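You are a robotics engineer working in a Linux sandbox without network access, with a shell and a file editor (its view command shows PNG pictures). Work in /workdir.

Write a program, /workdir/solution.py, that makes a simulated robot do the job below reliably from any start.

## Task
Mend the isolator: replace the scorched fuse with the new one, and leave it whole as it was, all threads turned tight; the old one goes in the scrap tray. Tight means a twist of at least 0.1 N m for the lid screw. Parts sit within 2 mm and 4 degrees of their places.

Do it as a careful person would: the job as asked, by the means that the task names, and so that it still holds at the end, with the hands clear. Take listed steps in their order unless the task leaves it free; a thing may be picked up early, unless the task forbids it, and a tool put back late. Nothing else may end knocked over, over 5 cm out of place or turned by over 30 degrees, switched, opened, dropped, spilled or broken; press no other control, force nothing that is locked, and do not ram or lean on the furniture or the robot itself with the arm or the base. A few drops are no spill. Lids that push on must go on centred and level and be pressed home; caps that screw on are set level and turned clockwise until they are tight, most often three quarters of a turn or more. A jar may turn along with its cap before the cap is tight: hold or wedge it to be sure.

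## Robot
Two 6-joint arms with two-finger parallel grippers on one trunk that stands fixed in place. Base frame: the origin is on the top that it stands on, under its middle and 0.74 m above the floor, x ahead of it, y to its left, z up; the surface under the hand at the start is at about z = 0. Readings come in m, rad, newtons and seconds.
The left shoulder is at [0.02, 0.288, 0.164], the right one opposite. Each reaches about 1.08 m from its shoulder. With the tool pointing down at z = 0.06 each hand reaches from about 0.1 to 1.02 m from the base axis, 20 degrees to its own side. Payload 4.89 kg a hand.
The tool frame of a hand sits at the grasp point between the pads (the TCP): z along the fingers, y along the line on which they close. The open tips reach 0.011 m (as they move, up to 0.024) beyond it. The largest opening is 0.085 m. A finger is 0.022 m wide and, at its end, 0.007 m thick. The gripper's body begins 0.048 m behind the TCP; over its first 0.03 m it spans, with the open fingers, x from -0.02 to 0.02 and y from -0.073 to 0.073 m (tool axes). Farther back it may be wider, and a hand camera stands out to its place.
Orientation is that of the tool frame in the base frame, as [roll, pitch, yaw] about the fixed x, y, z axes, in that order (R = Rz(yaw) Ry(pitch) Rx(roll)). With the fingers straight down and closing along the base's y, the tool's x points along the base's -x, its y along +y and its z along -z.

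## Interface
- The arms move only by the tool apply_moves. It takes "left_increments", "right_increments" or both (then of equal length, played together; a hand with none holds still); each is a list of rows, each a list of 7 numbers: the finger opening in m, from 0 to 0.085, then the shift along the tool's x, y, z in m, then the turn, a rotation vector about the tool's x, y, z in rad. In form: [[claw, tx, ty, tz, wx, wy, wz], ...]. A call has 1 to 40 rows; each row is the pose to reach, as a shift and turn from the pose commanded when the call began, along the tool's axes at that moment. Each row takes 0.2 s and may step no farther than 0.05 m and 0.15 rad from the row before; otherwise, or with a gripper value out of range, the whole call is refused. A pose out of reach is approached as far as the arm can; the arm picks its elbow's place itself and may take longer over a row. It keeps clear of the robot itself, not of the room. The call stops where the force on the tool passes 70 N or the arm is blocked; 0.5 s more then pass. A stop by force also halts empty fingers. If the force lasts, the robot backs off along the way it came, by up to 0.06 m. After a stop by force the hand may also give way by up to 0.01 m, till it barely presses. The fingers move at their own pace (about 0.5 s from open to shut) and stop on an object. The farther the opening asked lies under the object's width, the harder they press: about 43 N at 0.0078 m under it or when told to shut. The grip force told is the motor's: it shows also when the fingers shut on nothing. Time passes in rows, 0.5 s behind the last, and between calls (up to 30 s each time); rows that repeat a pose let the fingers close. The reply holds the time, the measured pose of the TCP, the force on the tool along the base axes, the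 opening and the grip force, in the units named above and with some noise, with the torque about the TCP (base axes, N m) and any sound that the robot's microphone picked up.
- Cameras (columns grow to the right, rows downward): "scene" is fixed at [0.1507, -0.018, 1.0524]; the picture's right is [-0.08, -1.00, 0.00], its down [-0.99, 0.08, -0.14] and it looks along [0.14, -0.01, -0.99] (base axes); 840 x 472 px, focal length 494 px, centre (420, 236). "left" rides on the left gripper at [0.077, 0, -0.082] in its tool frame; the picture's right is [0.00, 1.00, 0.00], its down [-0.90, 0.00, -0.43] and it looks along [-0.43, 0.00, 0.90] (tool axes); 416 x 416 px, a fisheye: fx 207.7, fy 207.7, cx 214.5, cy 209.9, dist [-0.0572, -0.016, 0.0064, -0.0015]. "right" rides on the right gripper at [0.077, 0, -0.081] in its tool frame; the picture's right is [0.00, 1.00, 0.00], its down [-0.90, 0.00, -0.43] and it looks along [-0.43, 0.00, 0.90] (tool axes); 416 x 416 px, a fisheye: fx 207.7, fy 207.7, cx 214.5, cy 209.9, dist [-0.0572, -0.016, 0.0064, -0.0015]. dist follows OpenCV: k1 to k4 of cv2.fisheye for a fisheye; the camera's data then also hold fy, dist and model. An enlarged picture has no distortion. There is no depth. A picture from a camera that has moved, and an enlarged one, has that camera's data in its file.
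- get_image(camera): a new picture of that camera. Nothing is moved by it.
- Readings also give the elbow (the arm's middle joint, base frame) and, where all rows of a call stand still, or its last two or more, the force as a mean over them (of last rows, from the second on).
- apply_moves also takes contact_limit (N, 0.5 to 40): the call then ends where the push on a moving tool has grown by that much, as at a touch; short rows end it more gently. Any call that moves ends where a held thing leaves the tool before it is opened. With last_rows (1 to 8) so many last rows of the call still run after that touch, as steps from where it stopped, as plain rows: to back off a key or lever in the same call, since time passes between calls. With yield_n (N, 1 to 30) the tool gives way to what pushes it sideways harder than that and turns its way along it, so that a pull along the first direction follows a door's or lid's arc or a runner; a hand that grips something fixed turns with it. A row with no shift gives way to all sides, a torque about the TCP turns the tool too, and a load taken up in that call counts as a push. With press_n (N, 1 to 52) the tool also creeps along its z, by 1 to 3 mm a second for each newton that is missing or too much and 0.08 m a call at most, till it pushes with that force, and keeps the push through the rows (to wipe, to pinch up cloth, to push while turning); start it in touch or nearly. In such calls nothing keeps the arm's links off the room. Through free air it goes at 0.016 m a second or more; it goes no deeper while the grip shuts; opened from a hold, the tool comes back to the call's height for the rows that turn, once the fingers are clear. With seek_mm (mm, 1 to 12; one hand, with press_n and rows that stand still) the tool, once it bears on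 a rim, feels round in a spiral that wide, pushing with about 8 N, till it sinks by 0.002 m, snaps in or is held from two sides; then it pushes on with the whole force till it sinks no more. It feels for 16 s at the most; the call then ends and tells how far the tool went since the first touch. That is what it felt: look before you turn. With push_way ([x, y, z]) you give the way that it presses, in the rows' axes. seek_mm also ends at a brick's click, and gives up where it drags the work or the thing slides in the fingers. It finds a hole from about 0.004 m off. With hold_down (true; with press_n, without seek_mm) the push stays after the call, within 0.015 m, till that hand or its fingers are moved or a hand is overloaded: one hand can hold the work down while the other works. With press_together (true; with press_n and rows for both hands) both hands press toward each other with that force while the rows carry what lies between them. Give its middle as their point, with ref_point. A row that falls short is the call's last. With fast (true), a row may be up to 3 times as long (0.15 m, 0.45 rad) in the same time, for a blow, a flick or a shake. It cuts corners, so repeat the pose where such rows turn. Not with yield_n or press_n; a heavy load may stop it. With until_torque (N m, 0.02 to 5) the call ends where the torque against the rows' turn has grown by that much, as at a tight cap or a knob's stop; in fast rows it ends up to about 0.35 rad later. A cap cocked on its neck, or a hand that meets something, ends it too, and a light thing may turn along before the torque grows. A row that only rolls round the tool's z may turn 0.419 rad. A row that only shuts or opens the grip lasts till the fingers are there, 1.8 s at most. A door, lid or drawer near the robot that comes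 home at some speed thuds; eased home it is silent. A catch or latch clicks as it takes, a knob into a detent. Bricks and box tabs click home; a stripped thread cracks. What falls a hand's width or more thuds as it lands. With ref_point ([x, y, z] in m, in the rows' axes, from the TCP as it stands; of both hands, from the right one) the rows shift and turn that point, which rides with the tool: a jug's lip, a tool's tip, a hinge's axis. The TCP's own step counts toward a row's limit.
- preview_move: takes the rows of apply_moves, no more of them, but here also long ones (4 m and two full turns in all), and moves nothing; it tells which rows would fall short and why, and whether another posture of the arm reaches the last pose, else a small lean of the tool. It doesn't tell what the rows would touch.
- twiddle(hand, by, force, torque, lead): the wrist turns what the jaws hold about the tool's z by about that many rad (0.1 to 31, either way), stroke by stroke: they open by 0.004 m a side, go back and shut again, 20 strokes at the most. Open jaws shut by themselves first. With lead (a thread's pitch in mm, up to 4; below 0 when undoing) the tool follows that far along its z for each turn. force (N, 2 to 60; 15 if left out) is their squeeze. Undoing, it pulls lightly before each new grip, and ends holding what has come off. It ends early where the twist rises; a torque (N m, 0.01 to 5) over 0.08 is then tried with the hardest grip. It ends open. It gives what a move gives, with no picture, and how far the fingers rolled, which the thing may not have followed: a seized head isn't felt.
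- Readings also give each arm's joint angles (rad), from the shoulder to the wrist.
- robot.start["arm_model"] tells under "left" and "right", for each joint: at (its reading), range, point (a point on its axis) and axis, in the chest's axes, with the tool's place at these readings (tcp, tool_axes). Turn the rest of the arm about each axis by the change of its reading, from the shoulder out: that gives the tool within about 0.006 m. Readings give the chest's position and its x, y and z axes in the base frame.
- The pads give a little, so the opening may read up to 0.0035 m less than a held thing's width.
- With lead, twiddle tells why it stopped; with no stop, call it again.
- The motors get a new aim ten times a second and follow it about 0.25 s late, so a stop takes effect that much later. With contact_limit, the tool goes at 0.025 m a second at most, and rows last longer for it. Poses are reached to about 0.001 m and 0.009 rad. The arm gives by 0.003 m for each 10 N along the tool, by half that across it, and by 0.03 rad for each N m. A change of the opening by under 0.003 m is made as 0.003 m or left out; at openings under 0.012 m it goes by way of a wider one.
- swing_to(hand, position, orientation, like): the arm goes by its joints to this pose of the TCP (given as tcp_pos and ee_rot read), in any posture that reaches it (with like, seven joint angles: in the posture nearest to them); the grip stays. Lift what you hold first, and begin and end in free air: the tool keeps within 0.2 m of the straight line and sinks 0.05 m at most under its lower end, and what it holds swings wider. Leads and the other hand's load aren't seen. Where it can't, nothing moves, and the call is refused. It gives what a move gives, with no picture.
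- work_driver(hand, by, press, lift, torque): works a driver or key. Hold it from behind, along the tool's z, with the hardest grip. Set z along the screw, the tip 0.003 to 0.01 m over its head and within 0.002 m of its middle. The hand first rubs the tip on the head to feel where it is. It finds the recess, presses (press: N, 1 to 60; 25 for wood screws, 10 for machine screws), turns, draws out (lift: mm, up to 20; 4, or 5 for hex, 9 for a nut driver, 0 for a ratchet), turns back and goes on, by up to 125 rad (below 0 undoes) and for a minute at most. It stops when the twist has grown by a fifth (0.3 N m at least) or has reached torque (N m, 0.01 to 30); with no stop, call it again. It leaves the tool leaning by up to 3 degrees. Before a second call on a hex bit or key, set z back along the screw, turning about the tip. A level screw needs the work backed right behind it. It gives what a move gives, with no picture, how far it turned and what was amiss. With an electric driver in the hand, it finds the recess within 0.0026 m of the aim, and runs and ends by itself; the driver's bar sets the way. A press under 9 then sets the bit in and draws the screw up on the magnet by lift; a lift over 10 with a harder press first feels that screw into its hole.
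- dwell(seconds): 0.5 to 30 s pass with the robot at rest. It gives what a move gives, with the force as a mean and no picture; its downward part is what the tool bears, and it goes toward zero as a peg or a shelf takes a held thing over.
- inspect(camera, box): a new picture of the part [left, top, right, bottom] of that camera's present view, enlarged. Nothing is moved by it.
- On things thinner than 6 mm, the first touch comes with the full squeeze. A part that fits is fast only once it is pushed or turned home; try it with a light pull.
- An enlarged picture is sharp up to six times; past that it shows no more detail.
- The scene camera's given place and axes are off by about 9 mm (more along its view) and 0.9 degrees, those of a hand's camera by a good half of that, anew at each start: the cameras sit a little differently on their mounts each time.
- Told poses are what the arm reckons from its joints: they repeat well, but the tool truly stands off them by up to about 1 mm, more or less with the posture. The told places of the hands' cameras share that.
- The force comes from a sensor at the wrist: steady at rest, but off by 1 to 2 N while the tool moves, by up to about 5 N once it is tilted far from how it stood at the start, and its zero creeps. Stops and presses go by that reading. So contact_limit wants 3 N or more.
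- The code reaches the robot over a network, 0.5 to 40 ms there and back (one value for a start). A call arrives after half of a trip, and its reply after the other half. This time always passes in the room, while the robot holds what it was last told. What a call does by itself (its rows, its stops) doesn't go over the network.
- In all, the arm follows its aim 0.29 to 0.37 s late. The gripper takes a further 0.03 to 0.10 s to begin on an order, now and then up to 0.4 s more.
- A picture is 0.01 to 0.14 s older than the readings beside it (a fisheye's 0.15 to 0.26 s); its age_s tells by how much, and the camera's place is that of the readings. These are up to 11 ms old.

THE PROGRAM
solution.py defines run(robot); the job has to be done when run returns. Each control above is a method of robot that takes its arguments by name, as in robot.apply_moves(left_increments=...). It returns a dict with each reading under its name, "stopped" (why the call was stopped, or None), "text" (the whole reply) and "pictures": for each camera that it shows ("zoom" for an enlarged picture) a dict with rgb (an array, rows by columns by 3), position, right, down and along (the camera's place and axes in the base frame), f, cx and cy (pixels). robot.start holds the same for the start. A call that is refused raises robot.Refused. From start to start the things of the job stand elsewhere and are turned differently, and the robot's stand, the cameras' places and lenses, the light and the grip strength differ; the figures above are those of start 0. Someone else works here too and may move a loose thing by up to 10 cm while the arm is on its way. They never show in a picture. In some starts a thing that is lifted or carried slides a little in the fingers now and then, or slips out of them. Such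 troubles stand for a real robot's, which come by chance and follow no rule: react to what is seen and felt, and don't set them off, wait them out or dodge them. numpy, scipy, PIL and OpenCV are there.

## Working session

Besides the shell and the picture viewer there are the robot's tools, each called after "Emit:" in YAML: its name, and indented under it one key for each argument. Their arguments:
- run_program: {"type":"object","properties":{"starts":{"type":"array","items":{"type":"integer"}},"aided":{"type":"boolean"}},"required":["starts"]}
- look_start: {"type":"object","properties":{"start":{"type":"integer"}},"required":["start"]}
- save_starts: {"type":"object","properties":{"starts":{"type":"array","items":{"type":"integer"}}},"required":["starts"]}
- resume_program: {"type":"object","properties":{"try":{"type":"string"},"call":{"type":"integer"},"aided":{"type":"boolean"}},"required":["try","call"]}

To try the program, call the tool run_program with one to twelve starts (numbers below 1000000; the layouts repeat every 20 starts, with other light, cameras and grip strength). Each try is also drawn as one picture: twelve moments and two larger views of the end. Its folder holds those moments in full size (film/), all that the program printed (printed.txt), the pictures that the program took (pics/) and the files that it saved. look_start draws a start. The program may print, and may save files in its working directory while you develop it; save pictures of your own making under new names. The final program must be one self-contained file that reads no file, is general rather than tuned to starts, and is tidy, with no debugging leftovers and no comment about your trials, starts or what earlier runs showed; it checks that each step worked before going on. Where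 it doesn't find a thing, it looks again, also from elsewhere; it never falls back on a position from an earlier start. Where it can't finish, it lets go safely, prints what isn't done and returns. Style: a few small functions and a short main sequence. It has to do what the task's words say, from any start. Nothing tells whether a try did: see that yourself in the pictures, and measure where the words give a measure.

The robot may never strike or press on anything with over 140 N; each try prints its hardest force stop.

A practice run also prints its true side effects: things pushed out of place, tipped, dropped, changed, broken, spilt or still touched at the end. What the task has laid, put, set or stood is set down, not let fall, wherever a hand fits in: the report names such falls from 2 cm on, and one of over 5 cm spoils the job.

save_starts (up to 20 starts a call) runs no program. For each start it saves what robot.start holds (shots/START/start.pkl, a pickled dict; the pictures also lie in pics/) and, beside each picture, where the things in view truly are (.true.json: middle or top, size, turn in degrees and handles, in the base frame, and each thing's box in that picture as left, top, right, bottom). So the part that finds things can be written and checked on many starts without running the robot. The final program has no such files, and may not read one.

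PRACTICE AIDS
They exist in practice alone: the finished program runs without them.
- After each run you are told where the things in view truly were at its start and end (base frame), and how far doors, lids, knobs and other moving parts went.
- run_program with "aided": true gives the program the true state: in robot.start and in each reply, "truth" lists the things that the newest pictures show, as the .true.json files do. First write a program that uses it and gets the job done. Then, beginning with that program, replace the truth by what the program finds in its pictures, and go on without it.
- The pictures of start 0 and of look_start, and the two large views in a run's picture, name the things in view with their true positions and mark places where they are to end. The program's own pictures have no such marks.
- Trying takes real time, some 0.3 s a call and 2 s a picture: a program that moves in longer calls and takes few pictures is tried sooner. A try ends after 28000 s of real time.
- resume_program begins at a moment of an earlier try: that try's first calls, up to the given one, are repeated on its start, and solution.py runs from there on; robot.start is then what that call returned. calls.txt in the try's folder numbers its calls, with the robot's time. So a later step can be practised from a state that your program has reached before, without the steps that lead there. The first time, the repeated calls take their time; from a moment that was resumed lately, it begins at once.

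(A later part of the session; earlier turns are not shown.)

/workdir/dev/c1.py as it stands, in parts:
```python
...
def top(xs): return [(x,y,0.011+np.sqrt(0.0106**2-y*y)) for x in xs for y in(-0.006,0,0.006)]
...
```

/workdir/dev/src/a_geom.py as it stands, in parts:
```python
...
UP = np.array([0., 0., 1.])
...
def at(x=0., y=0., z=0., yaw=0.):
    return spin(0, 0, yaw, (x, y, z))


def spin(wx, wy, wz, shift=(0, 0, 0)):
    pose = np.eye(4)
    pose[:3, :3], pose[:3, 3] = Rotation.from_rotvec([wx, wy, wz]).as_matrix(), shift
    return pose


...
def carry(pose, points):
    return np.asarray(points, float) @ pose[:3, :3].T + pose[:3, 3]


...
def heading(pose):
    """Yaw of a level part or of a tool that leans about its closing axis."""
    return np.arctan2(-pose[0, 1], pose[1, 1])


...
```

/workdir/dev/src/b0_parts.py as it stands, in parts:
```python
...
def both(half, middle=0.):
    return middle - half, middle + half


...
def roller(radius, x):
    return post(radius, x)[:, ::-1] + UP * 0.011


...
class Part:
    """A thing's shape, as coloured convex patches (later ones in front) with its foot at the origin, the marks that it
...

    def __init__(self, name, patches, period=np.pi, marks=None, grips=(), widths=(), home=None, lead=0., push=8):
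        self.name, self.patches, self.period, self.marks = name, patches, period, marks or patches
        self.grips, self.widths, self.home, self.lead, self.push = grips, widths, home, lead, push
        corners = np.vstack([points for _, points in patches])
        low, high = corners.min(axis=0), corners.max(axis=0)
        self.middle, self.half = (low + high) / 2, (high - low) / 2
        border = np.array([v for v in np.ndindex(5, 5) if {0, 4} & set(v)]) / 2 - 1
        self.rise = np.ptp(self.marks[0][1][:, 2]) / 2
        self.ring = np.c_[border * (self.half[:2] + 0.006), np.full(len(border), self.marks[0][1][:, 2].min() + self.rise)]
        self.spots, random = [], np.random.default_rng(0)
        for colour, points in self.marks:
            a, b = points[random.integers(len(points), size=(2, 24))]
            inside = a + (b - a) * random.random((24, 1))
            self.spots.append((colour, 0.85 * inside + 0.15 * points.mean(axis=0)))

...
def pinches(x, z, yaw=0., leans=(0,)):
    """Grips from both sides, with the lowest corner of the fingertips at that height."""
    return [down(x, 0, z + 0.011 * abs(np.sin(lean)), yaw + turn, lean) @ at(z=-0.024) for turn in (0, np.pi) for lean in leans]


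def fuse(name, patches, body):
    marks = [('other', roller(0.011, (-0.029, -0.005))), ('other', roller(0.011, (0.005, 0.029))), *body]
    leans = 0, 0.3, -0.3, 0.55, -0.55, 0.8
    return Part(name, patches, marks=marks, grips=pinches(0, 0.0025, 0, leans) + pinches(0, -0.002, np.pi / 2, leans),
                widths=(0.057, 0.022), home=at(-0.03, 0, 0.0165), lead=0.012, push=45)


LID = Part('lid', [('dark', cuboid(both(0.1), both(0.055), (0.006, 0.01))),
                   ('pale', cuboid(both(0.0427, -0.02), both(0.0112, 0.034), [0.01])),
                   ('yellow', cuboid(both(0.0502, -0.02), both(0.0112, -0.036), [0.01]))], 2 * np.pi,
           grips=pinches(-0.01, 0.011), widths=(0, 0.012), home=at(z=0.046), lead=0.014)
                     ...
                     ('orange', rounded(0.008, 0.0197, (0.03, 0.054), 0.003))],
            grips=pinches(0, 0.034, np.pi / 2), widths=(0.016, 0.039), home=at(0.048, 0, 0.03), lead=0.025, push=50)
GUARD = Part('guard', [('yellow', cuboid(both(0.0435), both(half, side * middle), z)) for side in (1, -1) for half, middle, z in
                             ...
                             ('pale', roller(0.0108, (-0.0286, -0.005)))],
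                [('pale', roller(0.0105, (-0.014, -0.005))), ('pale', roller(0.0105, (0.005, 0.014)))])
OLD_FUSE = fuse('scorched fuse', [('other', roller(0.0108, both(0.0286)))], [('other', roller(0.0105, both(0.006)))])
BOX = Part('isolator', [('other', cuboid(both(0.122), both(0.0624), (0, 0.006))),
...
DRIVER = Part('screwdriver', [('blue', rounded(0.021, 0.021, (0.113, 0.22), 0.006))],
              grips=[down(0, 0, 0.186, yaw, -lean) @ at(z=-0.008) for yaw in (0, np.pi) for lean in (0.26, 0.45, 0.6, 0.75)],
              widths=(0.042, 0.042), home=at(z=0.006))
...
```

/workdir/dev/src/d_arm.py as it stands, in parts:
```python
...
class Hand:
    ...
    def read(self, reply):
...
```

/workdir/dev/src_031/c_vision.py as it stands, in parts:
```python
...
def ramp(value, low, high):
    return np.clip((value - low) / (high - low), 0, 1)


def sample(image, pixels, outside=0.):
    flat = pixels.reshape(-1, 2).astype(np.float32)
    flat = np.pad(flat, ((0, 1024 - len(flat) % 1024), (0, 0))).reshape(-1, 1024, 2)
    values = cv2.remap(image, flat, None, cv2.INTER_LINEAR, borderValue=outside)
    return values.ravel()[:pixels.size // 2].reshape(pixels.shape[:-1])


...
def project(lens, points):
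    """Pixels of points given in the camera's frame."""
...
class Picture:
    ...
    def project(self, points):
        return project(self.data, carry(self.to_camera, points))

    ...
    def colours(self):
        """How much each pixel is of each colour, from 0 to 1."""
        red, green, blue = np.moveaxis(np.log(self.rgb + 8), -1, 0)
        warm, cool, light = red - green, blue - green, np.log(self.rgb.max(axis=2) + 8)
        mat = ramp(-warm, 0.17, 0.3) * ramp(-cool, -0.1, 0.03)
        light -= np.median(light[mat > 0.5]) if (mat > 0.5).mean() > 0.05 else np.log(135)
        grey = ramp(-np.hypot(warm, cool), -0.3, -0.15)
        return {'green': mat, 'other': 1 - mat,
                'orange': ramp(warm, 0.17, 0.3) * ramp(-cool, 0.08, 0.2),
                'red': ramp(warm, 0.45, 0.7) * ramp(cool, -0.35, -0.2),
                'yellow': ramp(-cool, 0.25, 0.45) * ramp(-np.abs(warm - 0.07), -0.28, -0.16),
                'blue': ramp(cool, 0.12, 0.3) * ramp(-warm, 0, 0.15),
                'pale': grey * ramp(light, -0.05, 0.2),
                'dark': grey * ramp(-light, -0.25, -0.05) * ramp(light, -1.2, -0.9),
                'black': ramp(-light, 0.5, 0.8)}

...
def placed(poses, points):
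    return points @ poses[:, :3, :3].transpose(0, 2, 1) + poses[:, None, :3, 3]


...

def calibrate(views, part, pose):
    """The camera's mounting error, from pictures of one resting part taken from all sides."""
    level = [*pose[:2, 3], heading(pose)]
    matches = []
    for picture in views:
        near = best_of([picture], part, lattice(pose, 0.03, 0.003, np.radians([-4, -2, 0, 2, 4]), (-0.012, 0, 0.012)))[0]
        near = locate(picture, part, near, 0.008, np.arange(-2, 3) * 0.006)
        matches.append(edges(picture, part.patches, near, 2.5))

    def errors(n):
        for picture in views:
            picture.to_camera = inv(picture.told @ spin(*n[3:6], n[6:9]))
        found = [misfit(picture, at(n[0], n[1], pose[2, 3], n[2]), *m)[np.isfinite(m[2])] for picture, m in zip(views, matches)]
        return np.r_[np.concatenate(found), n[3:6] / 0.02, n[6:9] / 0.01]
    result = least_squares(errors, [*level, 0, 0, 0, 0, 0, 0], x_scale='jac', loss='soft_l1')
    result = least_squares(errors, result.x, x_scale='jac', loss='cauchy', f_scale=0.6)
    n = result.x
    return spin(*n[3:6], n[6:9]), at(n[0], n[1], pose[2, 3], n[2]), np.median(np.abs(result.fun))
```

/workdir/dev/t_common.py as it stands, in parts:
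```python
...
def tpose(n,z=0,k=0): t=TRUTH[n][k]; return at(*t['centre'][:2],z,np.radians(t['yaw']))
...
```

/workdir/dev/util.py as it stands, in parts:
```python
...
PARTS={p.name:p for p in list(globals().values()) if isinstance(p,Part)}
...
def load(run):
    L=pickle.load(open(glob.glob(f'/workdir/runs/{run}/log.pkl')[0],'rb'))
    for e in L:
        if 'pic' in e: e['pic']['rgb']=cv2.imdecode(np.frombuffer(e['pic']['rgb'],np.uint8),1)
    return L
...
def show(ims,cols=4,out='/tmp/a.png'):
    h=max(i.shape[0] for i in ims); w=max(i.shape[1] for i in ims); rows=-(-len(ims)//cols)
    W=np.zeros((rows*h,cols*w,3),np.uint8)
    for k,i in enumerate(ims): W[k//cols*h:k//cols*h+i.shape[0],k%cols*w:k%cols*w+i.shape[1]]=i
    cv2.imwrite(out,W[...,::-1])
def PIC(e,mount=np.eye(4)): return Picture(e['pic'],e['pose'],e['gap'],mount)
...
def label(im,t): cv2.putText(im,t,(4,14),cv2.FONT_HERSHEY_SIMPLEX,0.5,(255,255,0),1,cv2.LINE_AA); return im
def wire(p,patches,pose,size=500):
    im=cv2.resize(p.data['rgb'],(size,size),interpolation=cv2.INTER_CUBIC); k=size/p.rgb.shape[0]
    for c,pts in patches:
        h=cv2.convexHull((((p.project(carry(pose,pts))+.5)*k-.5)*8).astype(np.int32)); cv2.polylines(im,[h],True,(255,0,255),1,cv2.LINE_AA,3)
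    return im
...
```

View /tmp/a.png

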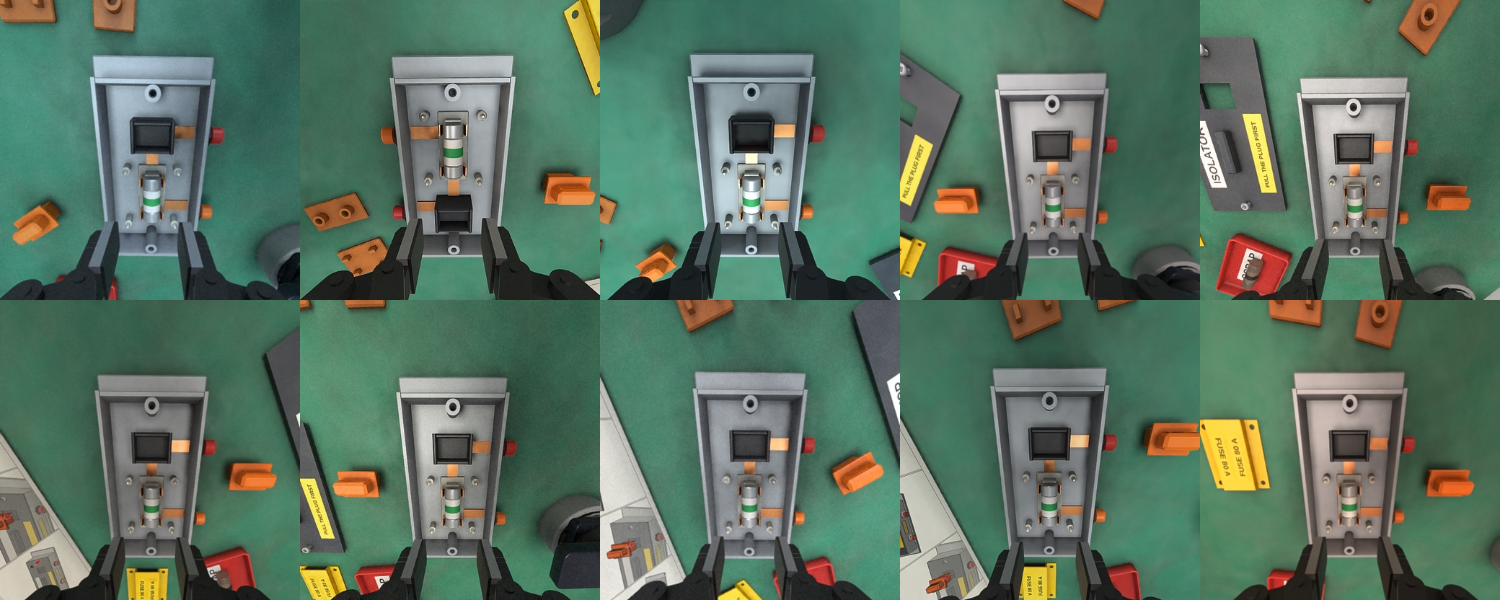

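```bash
cd /workdir/dev && cat > c2.py <<'EOF'
exec(open('c1.py').read().split('ims=[]')[0])
for r in sorted(glob.glob('/workdir/runs/03[012]_start*')):
    L=load(r.split('/')[-1])
    for e in L:
        if (e.get('kind')=='sight' and e['part']=='isolator' and 'scorched' in e['tag']) or (e.get('kind')=='fallen' and 'scorched' in e['part']):
            T={t['name']:t for t in e['truth']}; n='scorched fuse'
            if n not in T: continue
            p=PIC(e,e['mount']); f=tpose(T[n],T[n]['centre'][2]-0.011)
            R,G,B=np.moveaxis(np.log(p.rgb+8),-1,0); m=p.colours['green']>0.5; t=(R-B)-np.median((R-B)[m])
            g=lambda pts: round(float(np.median(sample(t.astype(np.float32),p.project(carry(f,pts))))),2)
            print(r[-7:],round(m.mean(),2),'mat',np.median((R-B)[m]).round(2),np.median((R-G)[m]).round(2),'cap',g(top([-0.022,0.022])),'body',g(top([-0.01,0.01])),'band',g(top([0])),'floor',g([(x,y,-0.008) for x in(-0.015,0.015) for y in(-0.028,0.028)]))
EOF
python3 c2.py
```

```text
_start1 0.72 mat -0.35 -0.52 cap 0.47 body 0.51 band 0.33 floor 0.26
_start2 0.63 mat -0.47 -0.59 cap 0.48 body 0.54 band 0.31 floor 0.28
_start3 0.57 mat -0.12 -0.38 cap 0.49 body 0.56 band 0.4 floor 0.24
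_start7 0.68 mat -0.3 -0.5 cap 0.5 body 0.6 band 0.36 floor 0.25
_start8 0.67 mat -0.42 -0.59 cap 0.48 body 0.53 band 0.33 floor 0.28
start10 0.62 mat -0.27 -0.46 cap 0.47 body 0.53 band 0.34 floor 0.28
start11 0.56 mat -0.22 -0.45 cap 0.47 body 0.53 band 0.33 floor 0.25
start12 0.58 mat -0.23 -0.45 cap 0.47 body 0.53 band 0.34 floor 0.24
start13 0.63 mat -0.24 -0.46 cap 0.46 body 0.53 band 0.31 floor 0.26
start15 0.52 mat -0.32 -0.49 cap 0.48 body 0.53 band 0.35 floor 0.25
start16 0.58 mat -0.29 -0.49 cap 0.46 body 0.51 band 0.32 floor 0.24
_start3 0.65 mat -0.12 -0.38 cap 0.51 body 0.56 band 0.36 floor 0.25
_start9 0.55 mat -0.26 -0.49 cap 0.48 body 0.53 band 0.35 floor 0.27
_start5 0.53 mat -0.33 -0.53 cap 0.46 body 0.53 band 0.34 floor 0.26
_start5 0.32 mat -0.29 -0.48 cap 0.42 body 0.51 band 0.27 floor 0.22
_start5 0.3 mat -0.27 -0.46 cap 0.41 body 0.45 band 0.25 floor 0.2
_start5 0.31 mat -0.27 -0.45 cap 0.41 body 0.44 band 0.25 floor 0.19
_start6 0.63 mat -0.28 -0.47 cap 0.48 body 0.55 band 0.33 floor 0.25
_start6 0.56 mat -0.27 -0.45 cap 0.49 body 0.55 band 0.33 floor 1.24
_start6 0.5 mat -0.26 -0.44 cap 0.47 body 0.54 band 0.32 floor 0.95
_start6 0.56 mat -0.24 -0.41 cap 0.45 body 0.52 band 0.29 floor 0.94
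_start7 0.64 mat -0.3 -0.5 cap 0.52 body 0.58 band 0.37 floor 0.25
_start7 0.27 mat -0.25 -0.45 cap 0.47 body 0.55 band 0.33 floor 0.2
_start7 0.22 mat -0.24 -0.42 cap 0.45 body 0.49 band 0.31 floor 0.19
_start7 0.25 mat -0.22 -0.41 cap 0.43 body 0.49 band 0.25 floor 0.17
```

```bash
cd /workdir/dev && python3 - <<'EOF'
p='src/c_vision.py'; s=open(p).read()
s=s.replace("""        light -= np.median(light[mat > 0.5]) if (mat > 0.5).mean() > 0.05 else np.log(135)
""","""        on_mat = mat > 0.5
        light -= np.median(light[on_mat]) if on_mat.mean() > 0.05 else np.log(135)
        tint = red - blue - (np.median((red - blue)[on_mat]) if on_mat.mean() > 0.05 else -0.3)
""")
s=s.replace("""                'black': ramp(-light, 0.5, 0.8)}""","""                'black': ramp(-light, 0.5, 0.8),
                'white': grey * ramp(light, 0.2, 0.55),
                'lime': ramp(-warm, 0.3, 0.5) * ramp(-cool, 0.3, 0.42),
                'brown': ramp(-np.abs(tint - 0.57), -0.27, -0.15) * ramp(-light, -0.1, 0.1) * (1 - mat)}""")
i=s.index('def calibrate(')
s=s[:i]+'''def overlap(pictures, patches, poses, size=128):
    """For each pose, the pixels under the patches that have their colours less those that don't, and all of them."""
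    sums = np.zeros((len(poses), 2))
    for picture in pictures:
        for colour in {colour for colour, _ in patches}:
            votes = np.float32(np.dstack([2 * picture.colours[colour] - 1, np.ones_like(picture.clear)]) * picture.clear[..., None])
            votes = cv2.resize(votes, (size, size), interpolation=cv2.INTER_AREA).reshape(-1, 2)
            shapes = [np.int32(16 * size / len(picture.rgb) * (picture.project(placed(poses, points)) + 0.5) - 8)
                      for tint, points in patches if tint == colour]
            for index, group in enumerate(zip(*shapes)):
                mask = np.zeros((size, size), np.float32)
                for shape in group:
                    cv2.fillConvexPoly(mask, cv2.convexHull(shape), 1, shift=4)
                sums[index] += mask.ravel() @ votes
    return sums


def locate_fallen(pictures, part, last, span):
    """The pose, in any attitude, of a part that came down within the span of a pose, and its score."""
    random, found = np.random.default_rng(0), []
    corners = np.vstack([points for _, points in part.patches]) - part.middle

    def poses(numbers, attitude):
        result = np.tile(np.eye(4), (len(numbers), 1, 1))
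        result[:, :3, :3] = Rotation.from_euler('xyz', numbers[:, 3:]).as_matrix() @ attitude[:3, :3]
        result[:, :3, 3] = np.c_[numbers[:, :2], numbers[:, 2].clip(0) - placed(result, corners)[..., 2].min(axis=1)]
        return result @ at(*-part.middle)
    for attitude in part.attitudes:
        numbers = random.normal(size=(3000, 6)) * random.choice([0.15, 0.4, 1], (3000, 1)) * [span, span, 0, 0.1, 0.1, 2]
        numbers += [*carry(last, part.middle)[:2], 0, 0, 0, heading(last)]
        numbers[:, 2] = random.uniform(-0.02, 0.06, 3000)
        for step in np.geomspace(0.008, 0.0004, 24):
            votes, area = overlap(pictures, part.hues, poses(numbers, attitude)).T
            votes -= 0.05 * np.median(area) * norm(numbers[:, 3:5], axis=1)
            order = np.argsort(-votes)[:24]
            best = votes[order[0]], votes[order[0]] / (area[order[0]] + 1), poses(numbers[order[:1]], attitude)[0]
            changes = random.normal(size=(288, 6)) * step * np.r_[1, 1, 2, [1.5 / part.half.max()] * 3]
            numbers = np.vstack([numbers[order], numbers[order].repeat(12, axis=0) + changes * (random.random((288, 6)) < 0.6)])
        found.append(best)
    _, score, pose = max(found, key=lambda result: result[0])
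    return pose, score


'''+s[i:]
open(p,'w').write(s)
p='src/b0_parts.py'; s=open(p).read()
s=s.replace("""    def __init__(self, name, patches, period=np.pi, marks=None, grips=(), widths=(), home=None, lead=0., push=8):
        self.name, self.patches, self.period, self.marks = name, patches, period, marks or patches
""","""    def __init__(self, name, patches, period=np.pi, marks=None, hues=None, topples=(),
                 grips=(), widths=(), home=None, lead=0., push=8):
        self.name, self.patches, self.period = name, patches, period
        self.marks, self.hues, self.attitudes = marks or patches, hues or patches, [np.eye(4), *topples]
""")
s=s.replace("def fuse(name, patches, body):","def fuse(name, patches, body, hues):").replace("return Part(name, patches, marks=marks, grips","return Part(name, patches, marks=marks, hues=hues, grips")
s=s.replace("""('pale', roller(0.0105, (0.005, 0.014)))])""","""('pale', roller(0.0105, (0.005, 0.014)))],
                [('white', roller(0.0105, (-0.014, -0.005))), ('white', roller(0.0105, (0.005, 0.014))),
                 ('lime', roller(0.0105, both(0.005))), ('other', roller(0.0105, both(0.0286)))])""")
s=s.replace("""[('other', roller(0.0105, both(0.006)))])""","""[('other', roller(0.0105, both(0.006)))],
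                [('brown', roller(0.0105, (-0.0286, -0.005))), ('brown', roller(0.0105, (0.005, 0.0286))),
                 ('black', roller(0.0105, both(0.005)))])""")
s=s.replace("""            grips=pinches(0, 0.034, np.pi / 2), widths""","""            topples=[spin(np.pi / 2, 0, 0), spin(0, np.pi / 2, 0)],
            grips=pinches(0, 0.034, np.pi / 2, (0, 0.8, -0.8, 1.05, -1.05)) + pinches(0, 0.034, 0, (0.8, -0.8, 1.05, -1.05)),
            widths""")
open(p,'w').write(s)
EOF
cat > f2.py <<'EOF'
exec(open('util.py').read())
import time
ims=[]
for r in sys.argv[1:]:
    L=load(r); E=[e for e in L if e.get('kind')=='fallen']
    for k in range(0,len(E),3):
        G=E[k:k+3]; part=PARTS[G[0]['part']]; P=[PIC(e,e['mount']) for e in G]; t=time.time()
        if part is DRIVER: continue
        pose,score=locate_fallen(P,part,G[0]['last'],G[0].get('span',0.04))
        T=[t for t in G[-1]['truth'] if t['name'].split()[-1]==part.name.split()[-1] and (part.name[:3] in t['name'] or 'fuse' not in part.name)]
        off=UP*0.013 if part is LID else part.middle
        print(r,part.name,round(score,2),(carry(pose,off)-T[0]['centre'])*1e3 if T else '',round(np.degrees(heading(pose)),1),'tilt',round(np.degrees(np.arccos(pose[2,2])),1),T and (T[0]['yaw'],T[0]['tilt'],T[0]['centre'][2]),f'{time.time()-t:.1f}s')
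        ims.append(label(wire(P[1],part.patches,pose,300),r[4:]))
show(ims,5)
EOF
python3 f2.py 032_start{0,1,2,3,5,6,7,8,11}
```

```text
032_start0 plug 0.94 [ 0.5602 -0.066  -0.3004] -84.0 tilt 0.7 (-84.0, 0, 0.059) 2.8s
032_start1 plug 0.79 [-41.3836 -87.6269 -10.5943] -92.6 tilt 77.2 (-111.0, 0, 0.027) 2.6s
032_start2 lid 0.41 [ 0.4352  1.7156 -4.1842] -88.2 tilt 1.7 (-88.0, 0, 0.059) 1.3s
032_start3 lid 0.45 [ 0.6691 -0.512  -3.9203] -79.9 tilt 1.3 (-80.0, 0, 0.013) 1.3s
032_start5 scorched fuse 0.43 [ 0.142  -1.1147 -0.661 ] -56.4 tilt 1.8 (-56.0, 0, 0.027) 1.2s
032_start6 scorched fuse 0.06 [ 0.5381  0.4288 -1.7272] -87.0 tilt 5.0 (-87.0, 1, 0.015) 1.1s
032_start7 scorched fuse 0.34 [-0.5038 -0.1902 -0.1653] -19.8 tilt 1.9 (-19.0, 0, 0.028) 1.1s
032_start8 guard 0.92 [-0.4396  1.5824  0.2148] -151.6 tilt 0.2 (-151.0, 0, 0.007) 0.9s
032_start11 plug 0.96 [ 0.9526  0.2374 -0.0662] -60.5 tilt 0.4 (-60.0, 0, 0.083) 2.8s
```

```bash
cd /workdir/dev && cat > f3.py <<'EOF'
exec(open('util.py').read())
ims=[]
for r,cs in (('032_start5',('brown','black')),('032_start6',('brown','black')),('032_start7',('brown','black')),('032_start2',('dark','pale')),('032_start1',('orange','red'))):
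    e=[e for e in load(r) if e.get('kind')=='fallen'][1]; p=PIC(e,e['mount'])
    ims+=[cv2.resize(p.data['rgb'],(300,300)),cv2.resize(np.uint8(255*np.dstack([p.colours[cs[0]],p.colours[cs[1]],0*p.clear])),(300,300))]
show(ims[::2]+ims[1::2],5)
EOF
python3 f3.py
```

```text
(no output)
```

View /tmp/a.png

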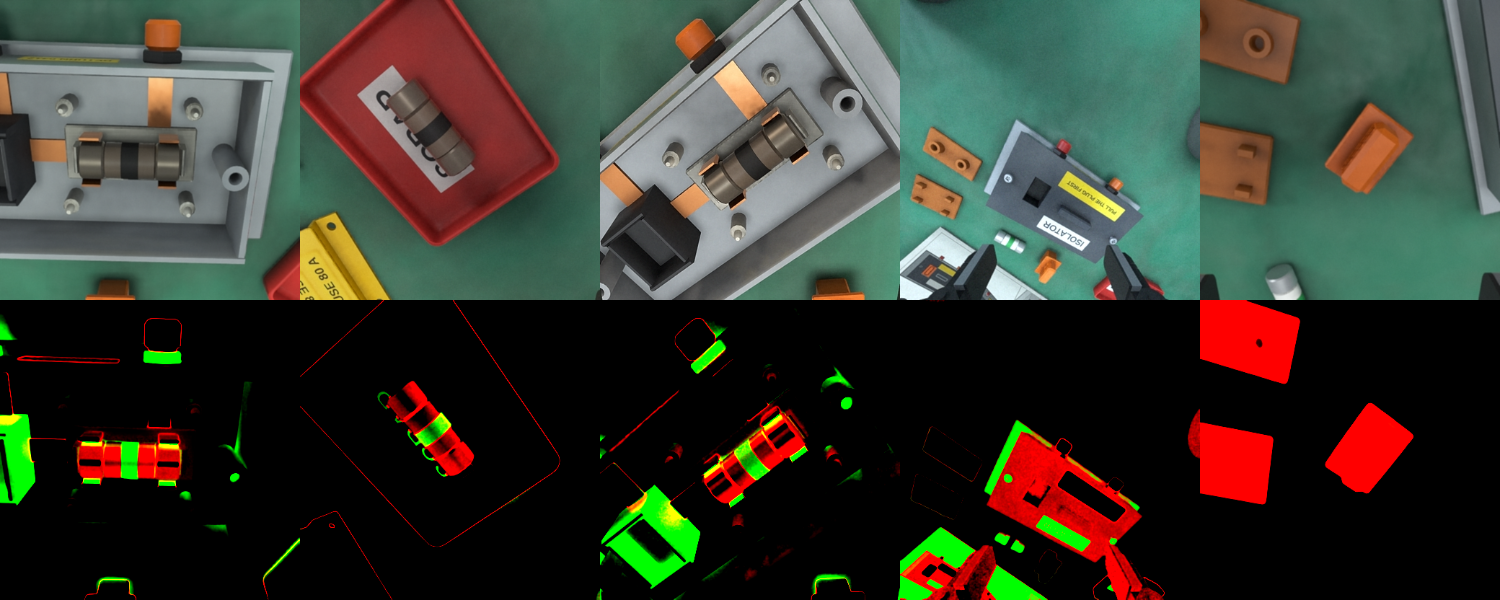

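```bash
cd /workdir/dev && python3 - <<'EOF'
p='src/c_vision.py'; s=open(p).read()
s=s.replace("ramp(-light, -0.1, 0.1) * (1 - mat)","ramp(-light, -0.4, -0.2) * (1 - mat)")
i=s.index('def overlap('); j=s.index('def locate_fallen')
s=s[:i]+'''def overlap(pictures, patches, poses, size=128):
    """Score poses, up to 1, by how well the patches cover their colours and how little of these lies just round them."""
    votes, area = np.zeros(len(poses)), np.ones(len(poses))
    for picture in pictures:
        for colour in {colour for colour, _ in patches}:
            match, clear = (cv2.resize(np.float32(image), (size, size), interpolation=cv2.INTER_AREA).ravel()
                            for image in (picture.colours[colour] * picture.clear, picture.clear))
            shapes = [(picture.project(placed(poses, points)) + 0.5) * size / len(picture.rgb) - 0.5
                      for tint, points in patches if tint == colour]
            shapes = [np.int32(16 * shape - 8 * np.sign(shape - shape.mean(axis=1, keepdims=True))) for shape in shapes]
            for index, group in enumerate(zip(*shapes)):
                mask = np.zeros((size, size), np.float32)
                for shape in group:
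                    cv2.fillConvexPoly(mask, cv2.convexHull(shape), 1, shift=4)
                inside, halo = mask.ravel(), (cv2.dilate(mask, np.ones((7, 7))) - mask).ravel()
                votes[index] += inside @ match - (halo @ match) * (colour != 'other')
                area[index] += inside @ (0.7 * clear + 0.3)
    return votes / area


'''+s[j:]
s=s.replace("""            votes, area = overlap(pictures, part.hues, poses(numbers, attitude)).T
            votes -= 0.05 * np.median(area) * norm(numbers[:, 3:5], axis=1)
            order = np.argsort(-votes)[:24]
            best = votes[order[0]], votes[order[0]] / (area[order[0]] + 1), poses(numbers[order[:1]], attitude)[0]
""","""            scores = overlap(pictures, part.hues, poses(numbers, attitude))
            scores -= 0.03 * norm(numbers[:, 3:5], axis=1) + 0.03 * norm(numbers[:, :2] - centre, axis=1) / span
            order = np.argsort(-scores)[:24]
            best = poses(numbers[order], attitude)[0], scores[order[0]]
""").replace("""    _, score, pose = max(found, key=lambda result: result[0])
    return pose, score
""","""    return max(found, key=lambda result: result[1])
""").replace("numbers += [*carry(last, part.middle)[:2], 0, 0, 0, heading(last)]","numbers += [*centre, 0, 0, 0, heading(last)]")
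s=s.replace("""    random, found = np.random.default_rng(0), []
    corners = np.vstack([points for _, points in part.patches]) - part.middle
""","""    random, found, centre = np.random.default_rng(0), [], carry(last, part.middle)[:2]
    corners = np.vstack([points for _, points in part.patches] + [[0, 0, 0]]) - part.middle
""")
open(p,'w').write(s)
EOF
python3 f2.py 032_start{0,1,2,3,5,6,7,8,11}
```

```text
032_start0 plug 0.95 [ 0.3518 -0.5017  0.5829] -82.7 tilt 0.4 (-84.0, 0, 0.059) 3.9s
032_start1 plug 0.94 [ 0.3657 -0.3829  0.2687] -110.8 tilt 1.0 (-111.0, 0, 0.027) 3.8s
032_start2 lid 0.65 [ 0.2497  0.0216 -0.4633] -88.2 tilt 1.0 (-88.0, 0, 0.059) 2.5s
032_start3 lid 0.67 [0.1224 0.0171 2.9454] -80.6 tilt 0.4 (-80.0, 0, 0.013) 2.5s
032_start5 scorched fuse 0.67 [-0.3345 -0.7079  2.1051] -56.2 tilt 1.5 (-56.0, 0, 0.027) 2.1s
032_start6 scorched fuse 0.7 [0.5356 0.2715 2.0321] -88.0 tilt 1.9 (-87.0, 1, 0.015) 2.0s
032_start7 scorched fuse 0.67 [-0.7313 -0.2196  1.9974] -19.4 tilt 0.5 (-19.0, 0, 0.028) 1.9s
032_start8 guard 0.95 [-0.4967  1.1716  0.4016] -151.6 tilt 0.4 (-151.0, 0, 0.007) 1.2s
032_start11 plug 0.92 [1.1826 0.2139 0.7474] -60.6 tilt 0.5 (-60.0, 0, 0.083) 3.9s
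```

```bash
cd /workdir/dev; wc -l src/*.py; cat src/a_geom.py src/b0_parts.py
```

```text
   62 src/a_geom.py
  106 src/b0_parts.py
  289 src/c_vision.py
  182 src/d_arm.py
   86 src/e_bench.py
  307 src/f_handle.py
  107 src/g_driver.py
   22 src/h_job.py
 1161 total
"""Mend the isolator: swap its scorched fuse for the new one and close it up again."""
from collections import namedtuple
from functools import cached_property

import cv2
import numpy as np
from numpy.linalg import inv, norm
from scipy.optimize import least_squares
from scipy.spatial import ConvexHull
from scipy.spatial.transform import Rotation

UP = np.array([0., 0., 1.])


class Failed(Exception):
    """A step that could not be done."""


class Lost(Failed):
    """What the hand held has left the fingers."""


# ---------------------------------------------------------------- poses (4 x 4 matrices)

def at(x=0., y=0., z=0., yaw=0.):
    return spin(0, 0, yaw, (x, y, z))


def spin(wx, wy, wz, shift=(0, 0, 0)):
    pose = np.eye(4)
    pose[:3, :3], pose[:3, 3] = Rotation.from_rotvec([wx, wy, wz]).as_matrix(), shift
    return pose


def down(x, y, z, yaw=0., lean=0.):
    """Fingers down; the camera looks along yaw, and a negative lean lowers it."""
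    return at(x, y, z, yaw) @ spin(0, np.pi + lean, 0)


def raised(pose, height):
    return at(z=height) @ pose


def carry(pose, points):
    return np.asarray(points, float) @ pose[:3, :3].T + pose[:3, 3]


def rotvec(pose):
    return Rotation.from_matrix(pose[:3, :3]).as_rotvec()


def heading(pose):
    """Yaw of a level part or of a tool that leans about its closing axis."""
    return np.arctan2(-pose[0, 1], pose[1, 1])


def wrap(angle):
    return (angle + np.pi) % (2 * np.pi) - np.pi


def apart(a, b):
    return norm(a[:2, 3] - b[:2, 3])


# ---------------------------------------------------------------- the things of the job

def both(half, middle=0.):
    return middle - half, middle + half


def cuboid(x, y, z):
    return np.array([(a, b, c) for a in x for b in y for c in z], float)


def post(radius, z, x=0., y=0.):
    return np.array([(x + radius * np.cos(a), y + radius * np.sin(a), c) for a in np.arange(24) * np.pi / 12 for c in z])


def roller(radius, x):
    return post(radius, x)[:, ::-1] + UP * 0.011


def rounded(half_x, half_y, z, radius):
    ball = np.array([v for v in np.ndindex(3, 3, 3) if v != (1, 1, 1)]) - 1.
    core = cuboid(both(half_x - radius), both(half_y - radius), (z[0] + radius, z[1] - radius))
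    points = (core[:, None] + radius * ball / norm(ball, axis=1, keepdims=True)).reshape(-1, 3)
    return points[ConvexHull(points).vertices]


class Part:
    """A thing's shape, as coloured convex patches (later ones in front) with its foot at the origin, the marks that it
    is known by, and its handling: grips (poses of the tool), widths (between the fingers, along its x and y), home (its place in the
    isolator), lead (how deep it goes in) and push (the force that seats it)."""

    def __init__(self, name, patches, period=np.pi, marks=None, hues=None, topples=(),
                 grips=(), widths=(), home=None, lead=0., push=8):
        self.name, self.patches, self.period = name, patches, period
        self.marks, self.hues, self.attitudes = marks or patches, hues or patches, [np.eye(4), *topples]
        self.grips, self.widths, self.home, self.lead, self.push = grips, widths, home, lead, push
        corners = np.vstack([points for _, points in patches])
        low, high = corners.min(axis=0), corners.max(axis=0)
        self.middle, self.half = (low + high) / 2, (high - low) / 2
        border = np.array([v for v in np.ndindex(5, 5) if {0, 4} & set(v)]) / 2 - 1
        self.rise = np.ptp(self.marks[0][1][:, 2]) / 2
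        self.ring = np.c_[border * (self.half[:2] + 0.006), np.full(len(border), self.marks[0][1][:, 2].min() + self.rise)]
        self.spots, random = [], np.random.default_rng(0)
        for colour, points in self.marks:
            a, b = points[random.integers(len(points), size=(2, 24))]
            inside = a + (b - a) * random.random((24, 1))
            self.spots.append((colour, 0.85 * inside + 0.15 * points.mean(axis=0)))

    def width(self, grip):
        return self.widths[np.abs(grip[:2, 1]).argmax()]

    def opening(self, grip):
        return self.width(grip) + (0.028 if self is DRIVER else 0.014)

    def bounds(self, margin=0.):
        return cuboid(*(both(half + margin, middle) for half, middle in zip(self.half, self.middle)))


def pinches(x, z, yaw=0., leans=(0,)):
    """Grips from both sides, with the lowest corner of the fingertips at that height."""
    return [down(x, 0, z + 0.011 * abs(np.sin(lean)), yaw + turn, lean) @ at(z=-0.024) for turn in (0, np.pi) for lean in leans]


def fuse(name, patches, body, hues):
    marks = [('other', roller(0.011, (-0.029, -0.005))), ('other', roller(0.011, (0.005, 0.029))), *body]
    leans = 0, 0.3, -0.3, 0.55, -0.55, 0.8
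    return Part(name, patches, marks=marks, hues=hues, grips=pinches(0, 0.0025, 0, leans) + pinches(0, -0.002, np.pi / 2, leans),
                widths=(0.057, 0.022), home=at(-0.03, 0, 0.0165), lead=0.012, push=45)


LID = Part('lid', [('dark', cuboid(both(0.1), both(0.055), (0.006, 0.01))),
                   ('pale', cuboid(both(0.0427, -0.02), both(0.0112, 0.034), [0.01])),
                   ('yellow', cuboid(both(0.0502, -0.02), both(0.0112, -0.036), [0.01]))], 2 * np.pi,
           grips=pinches(-0.01, 0.011), widths=(0, 0.012), home=at(z=0.046), lead=0.014)
PLUG = Part('plug', [('orange', rounded(0.017, 0.024, (0.0273, 0.0317), 0.001)),
                     ('orange', rounded(0.0111, 0.018, (0, 0.03), 0.0038)),
                     ('orange', rounded(0.008, 0.0197, (0.03, 0.054), 0.003))],
            topples=[spin(np.pi / 2, 0, 0), spin(0, np.pi / 2, 0)],
            grips=pinches(0, 0.034, np.pi / 2, (0, 0.8, -0.8, 1.05, -1.05)) + pinches(0, 0.034, 0, (0.8, -0.8, 1.05, -1.05)),
            widths=(0.016, 0.039), home=at(0.048, 0, 0.03), lead=0.025, push=50)
GUARD = Part('guard', [('yellow', cuboid(both(0.0435), both(half, side * middle), z)) for side in (1, -1) for half, middle, z in
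                       ((0.009, 0.0287, (0, 0.0045)), (0.001, 0.0208, (0, 0.014)), (0.011, 0.0108, (0.0115, 0.014)))],
             marks=[('yellow', cuboid(both(0.0435), both(0.0377), (0, 0.0045)))],
             grips=pinches(0, 0.0015), widths=(0.087, 0.044), home=at(-0.03, 0, 0.03), lead=0.012)
NEW_FUSE = fuse('new fuse', [('other', roller(0.0108, (0.005, 0.0286))), ('green', roller(0.0106, both(0.005))),
                             ('pale', roller(0.0108, (-0.0286, -0.005)))],
                [('pale', roller(0.0105, (-0.014, -0.005))), ('pale', roller(0.0105, (0.005, 0.014)))],
                [('white', roller(0.0105, (-0.014, -0.005))), ('white', roller(0.0105, (0.005, 0.014))),
                 ('lime', roller(0.0105, both(0.005))), ('other', roller(0.0105, both(0.0286)))])
OLD_FUSE = fuse('scorched fuse', [('other', roller(0.0108, both(0.0286)))], [('other', roller(0.0105, both(0.006)))],
                [('brown', roller(0.0105, (-0.0286, -0.005))), ('brown', roller(0.0105, (0.005, 0.0286))),
                 ('black', roller(0.0105, both(0.005)))])
BOX = Part('isolator', [('other', cuboid(both(0.122), both(0.0624), (0, 0.006))),
                        ('other', cuboid(both(0.0995), both(0.0546), (0.006, 0.052)))], 2 * np.pi,
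           marks=[('other', cuboid(both(0.0995), both(0.0546), (0, 0.052))),
                  ('dark', cuboid(both(0.012, 0.048), both(0.02), [0.035])),
                  ('orange', cuboid(both(0.007, -0.046), both(0.005, -0.067), [0.033])),
                  ('red', cuboid(both(0.006, 0.048), both(0.005, -0.067), [0.033]))])
TRAY = Part('scrap tray', [('red', rounded(0.065, 0.05, (0, 0.022), 0.003))])
BLOCK = Part('tool block', [('orange', cuboid(both(0.0525), both(0.035), (0, 0.07)))])
DRIVER = Part('screwdriver', [('blue', rounded(0.021, 0.021, (0.113, 0.22), 0.006))],
              grips=[down(0, 0, 0.186, yaw, -lean) @ at(z=-0.008) for yaw in (0, np.pi) for lean in (0.26, 0.45, 0.6, 0.75)],
              widths=(0.042, 0.042), home=at(z=0.006))
DOCK = Part('screwdriver in its block', BLOCK.patches + [('blue', carry(DRIVER.home, DRIVER.patches[0][1]))])
BIT = [('black', post(0.0032, (0.014, 0.06))), ('black', np.vstack([post(0.0025, (0.005, 0.015)), [0, 0, 0]]))]
```

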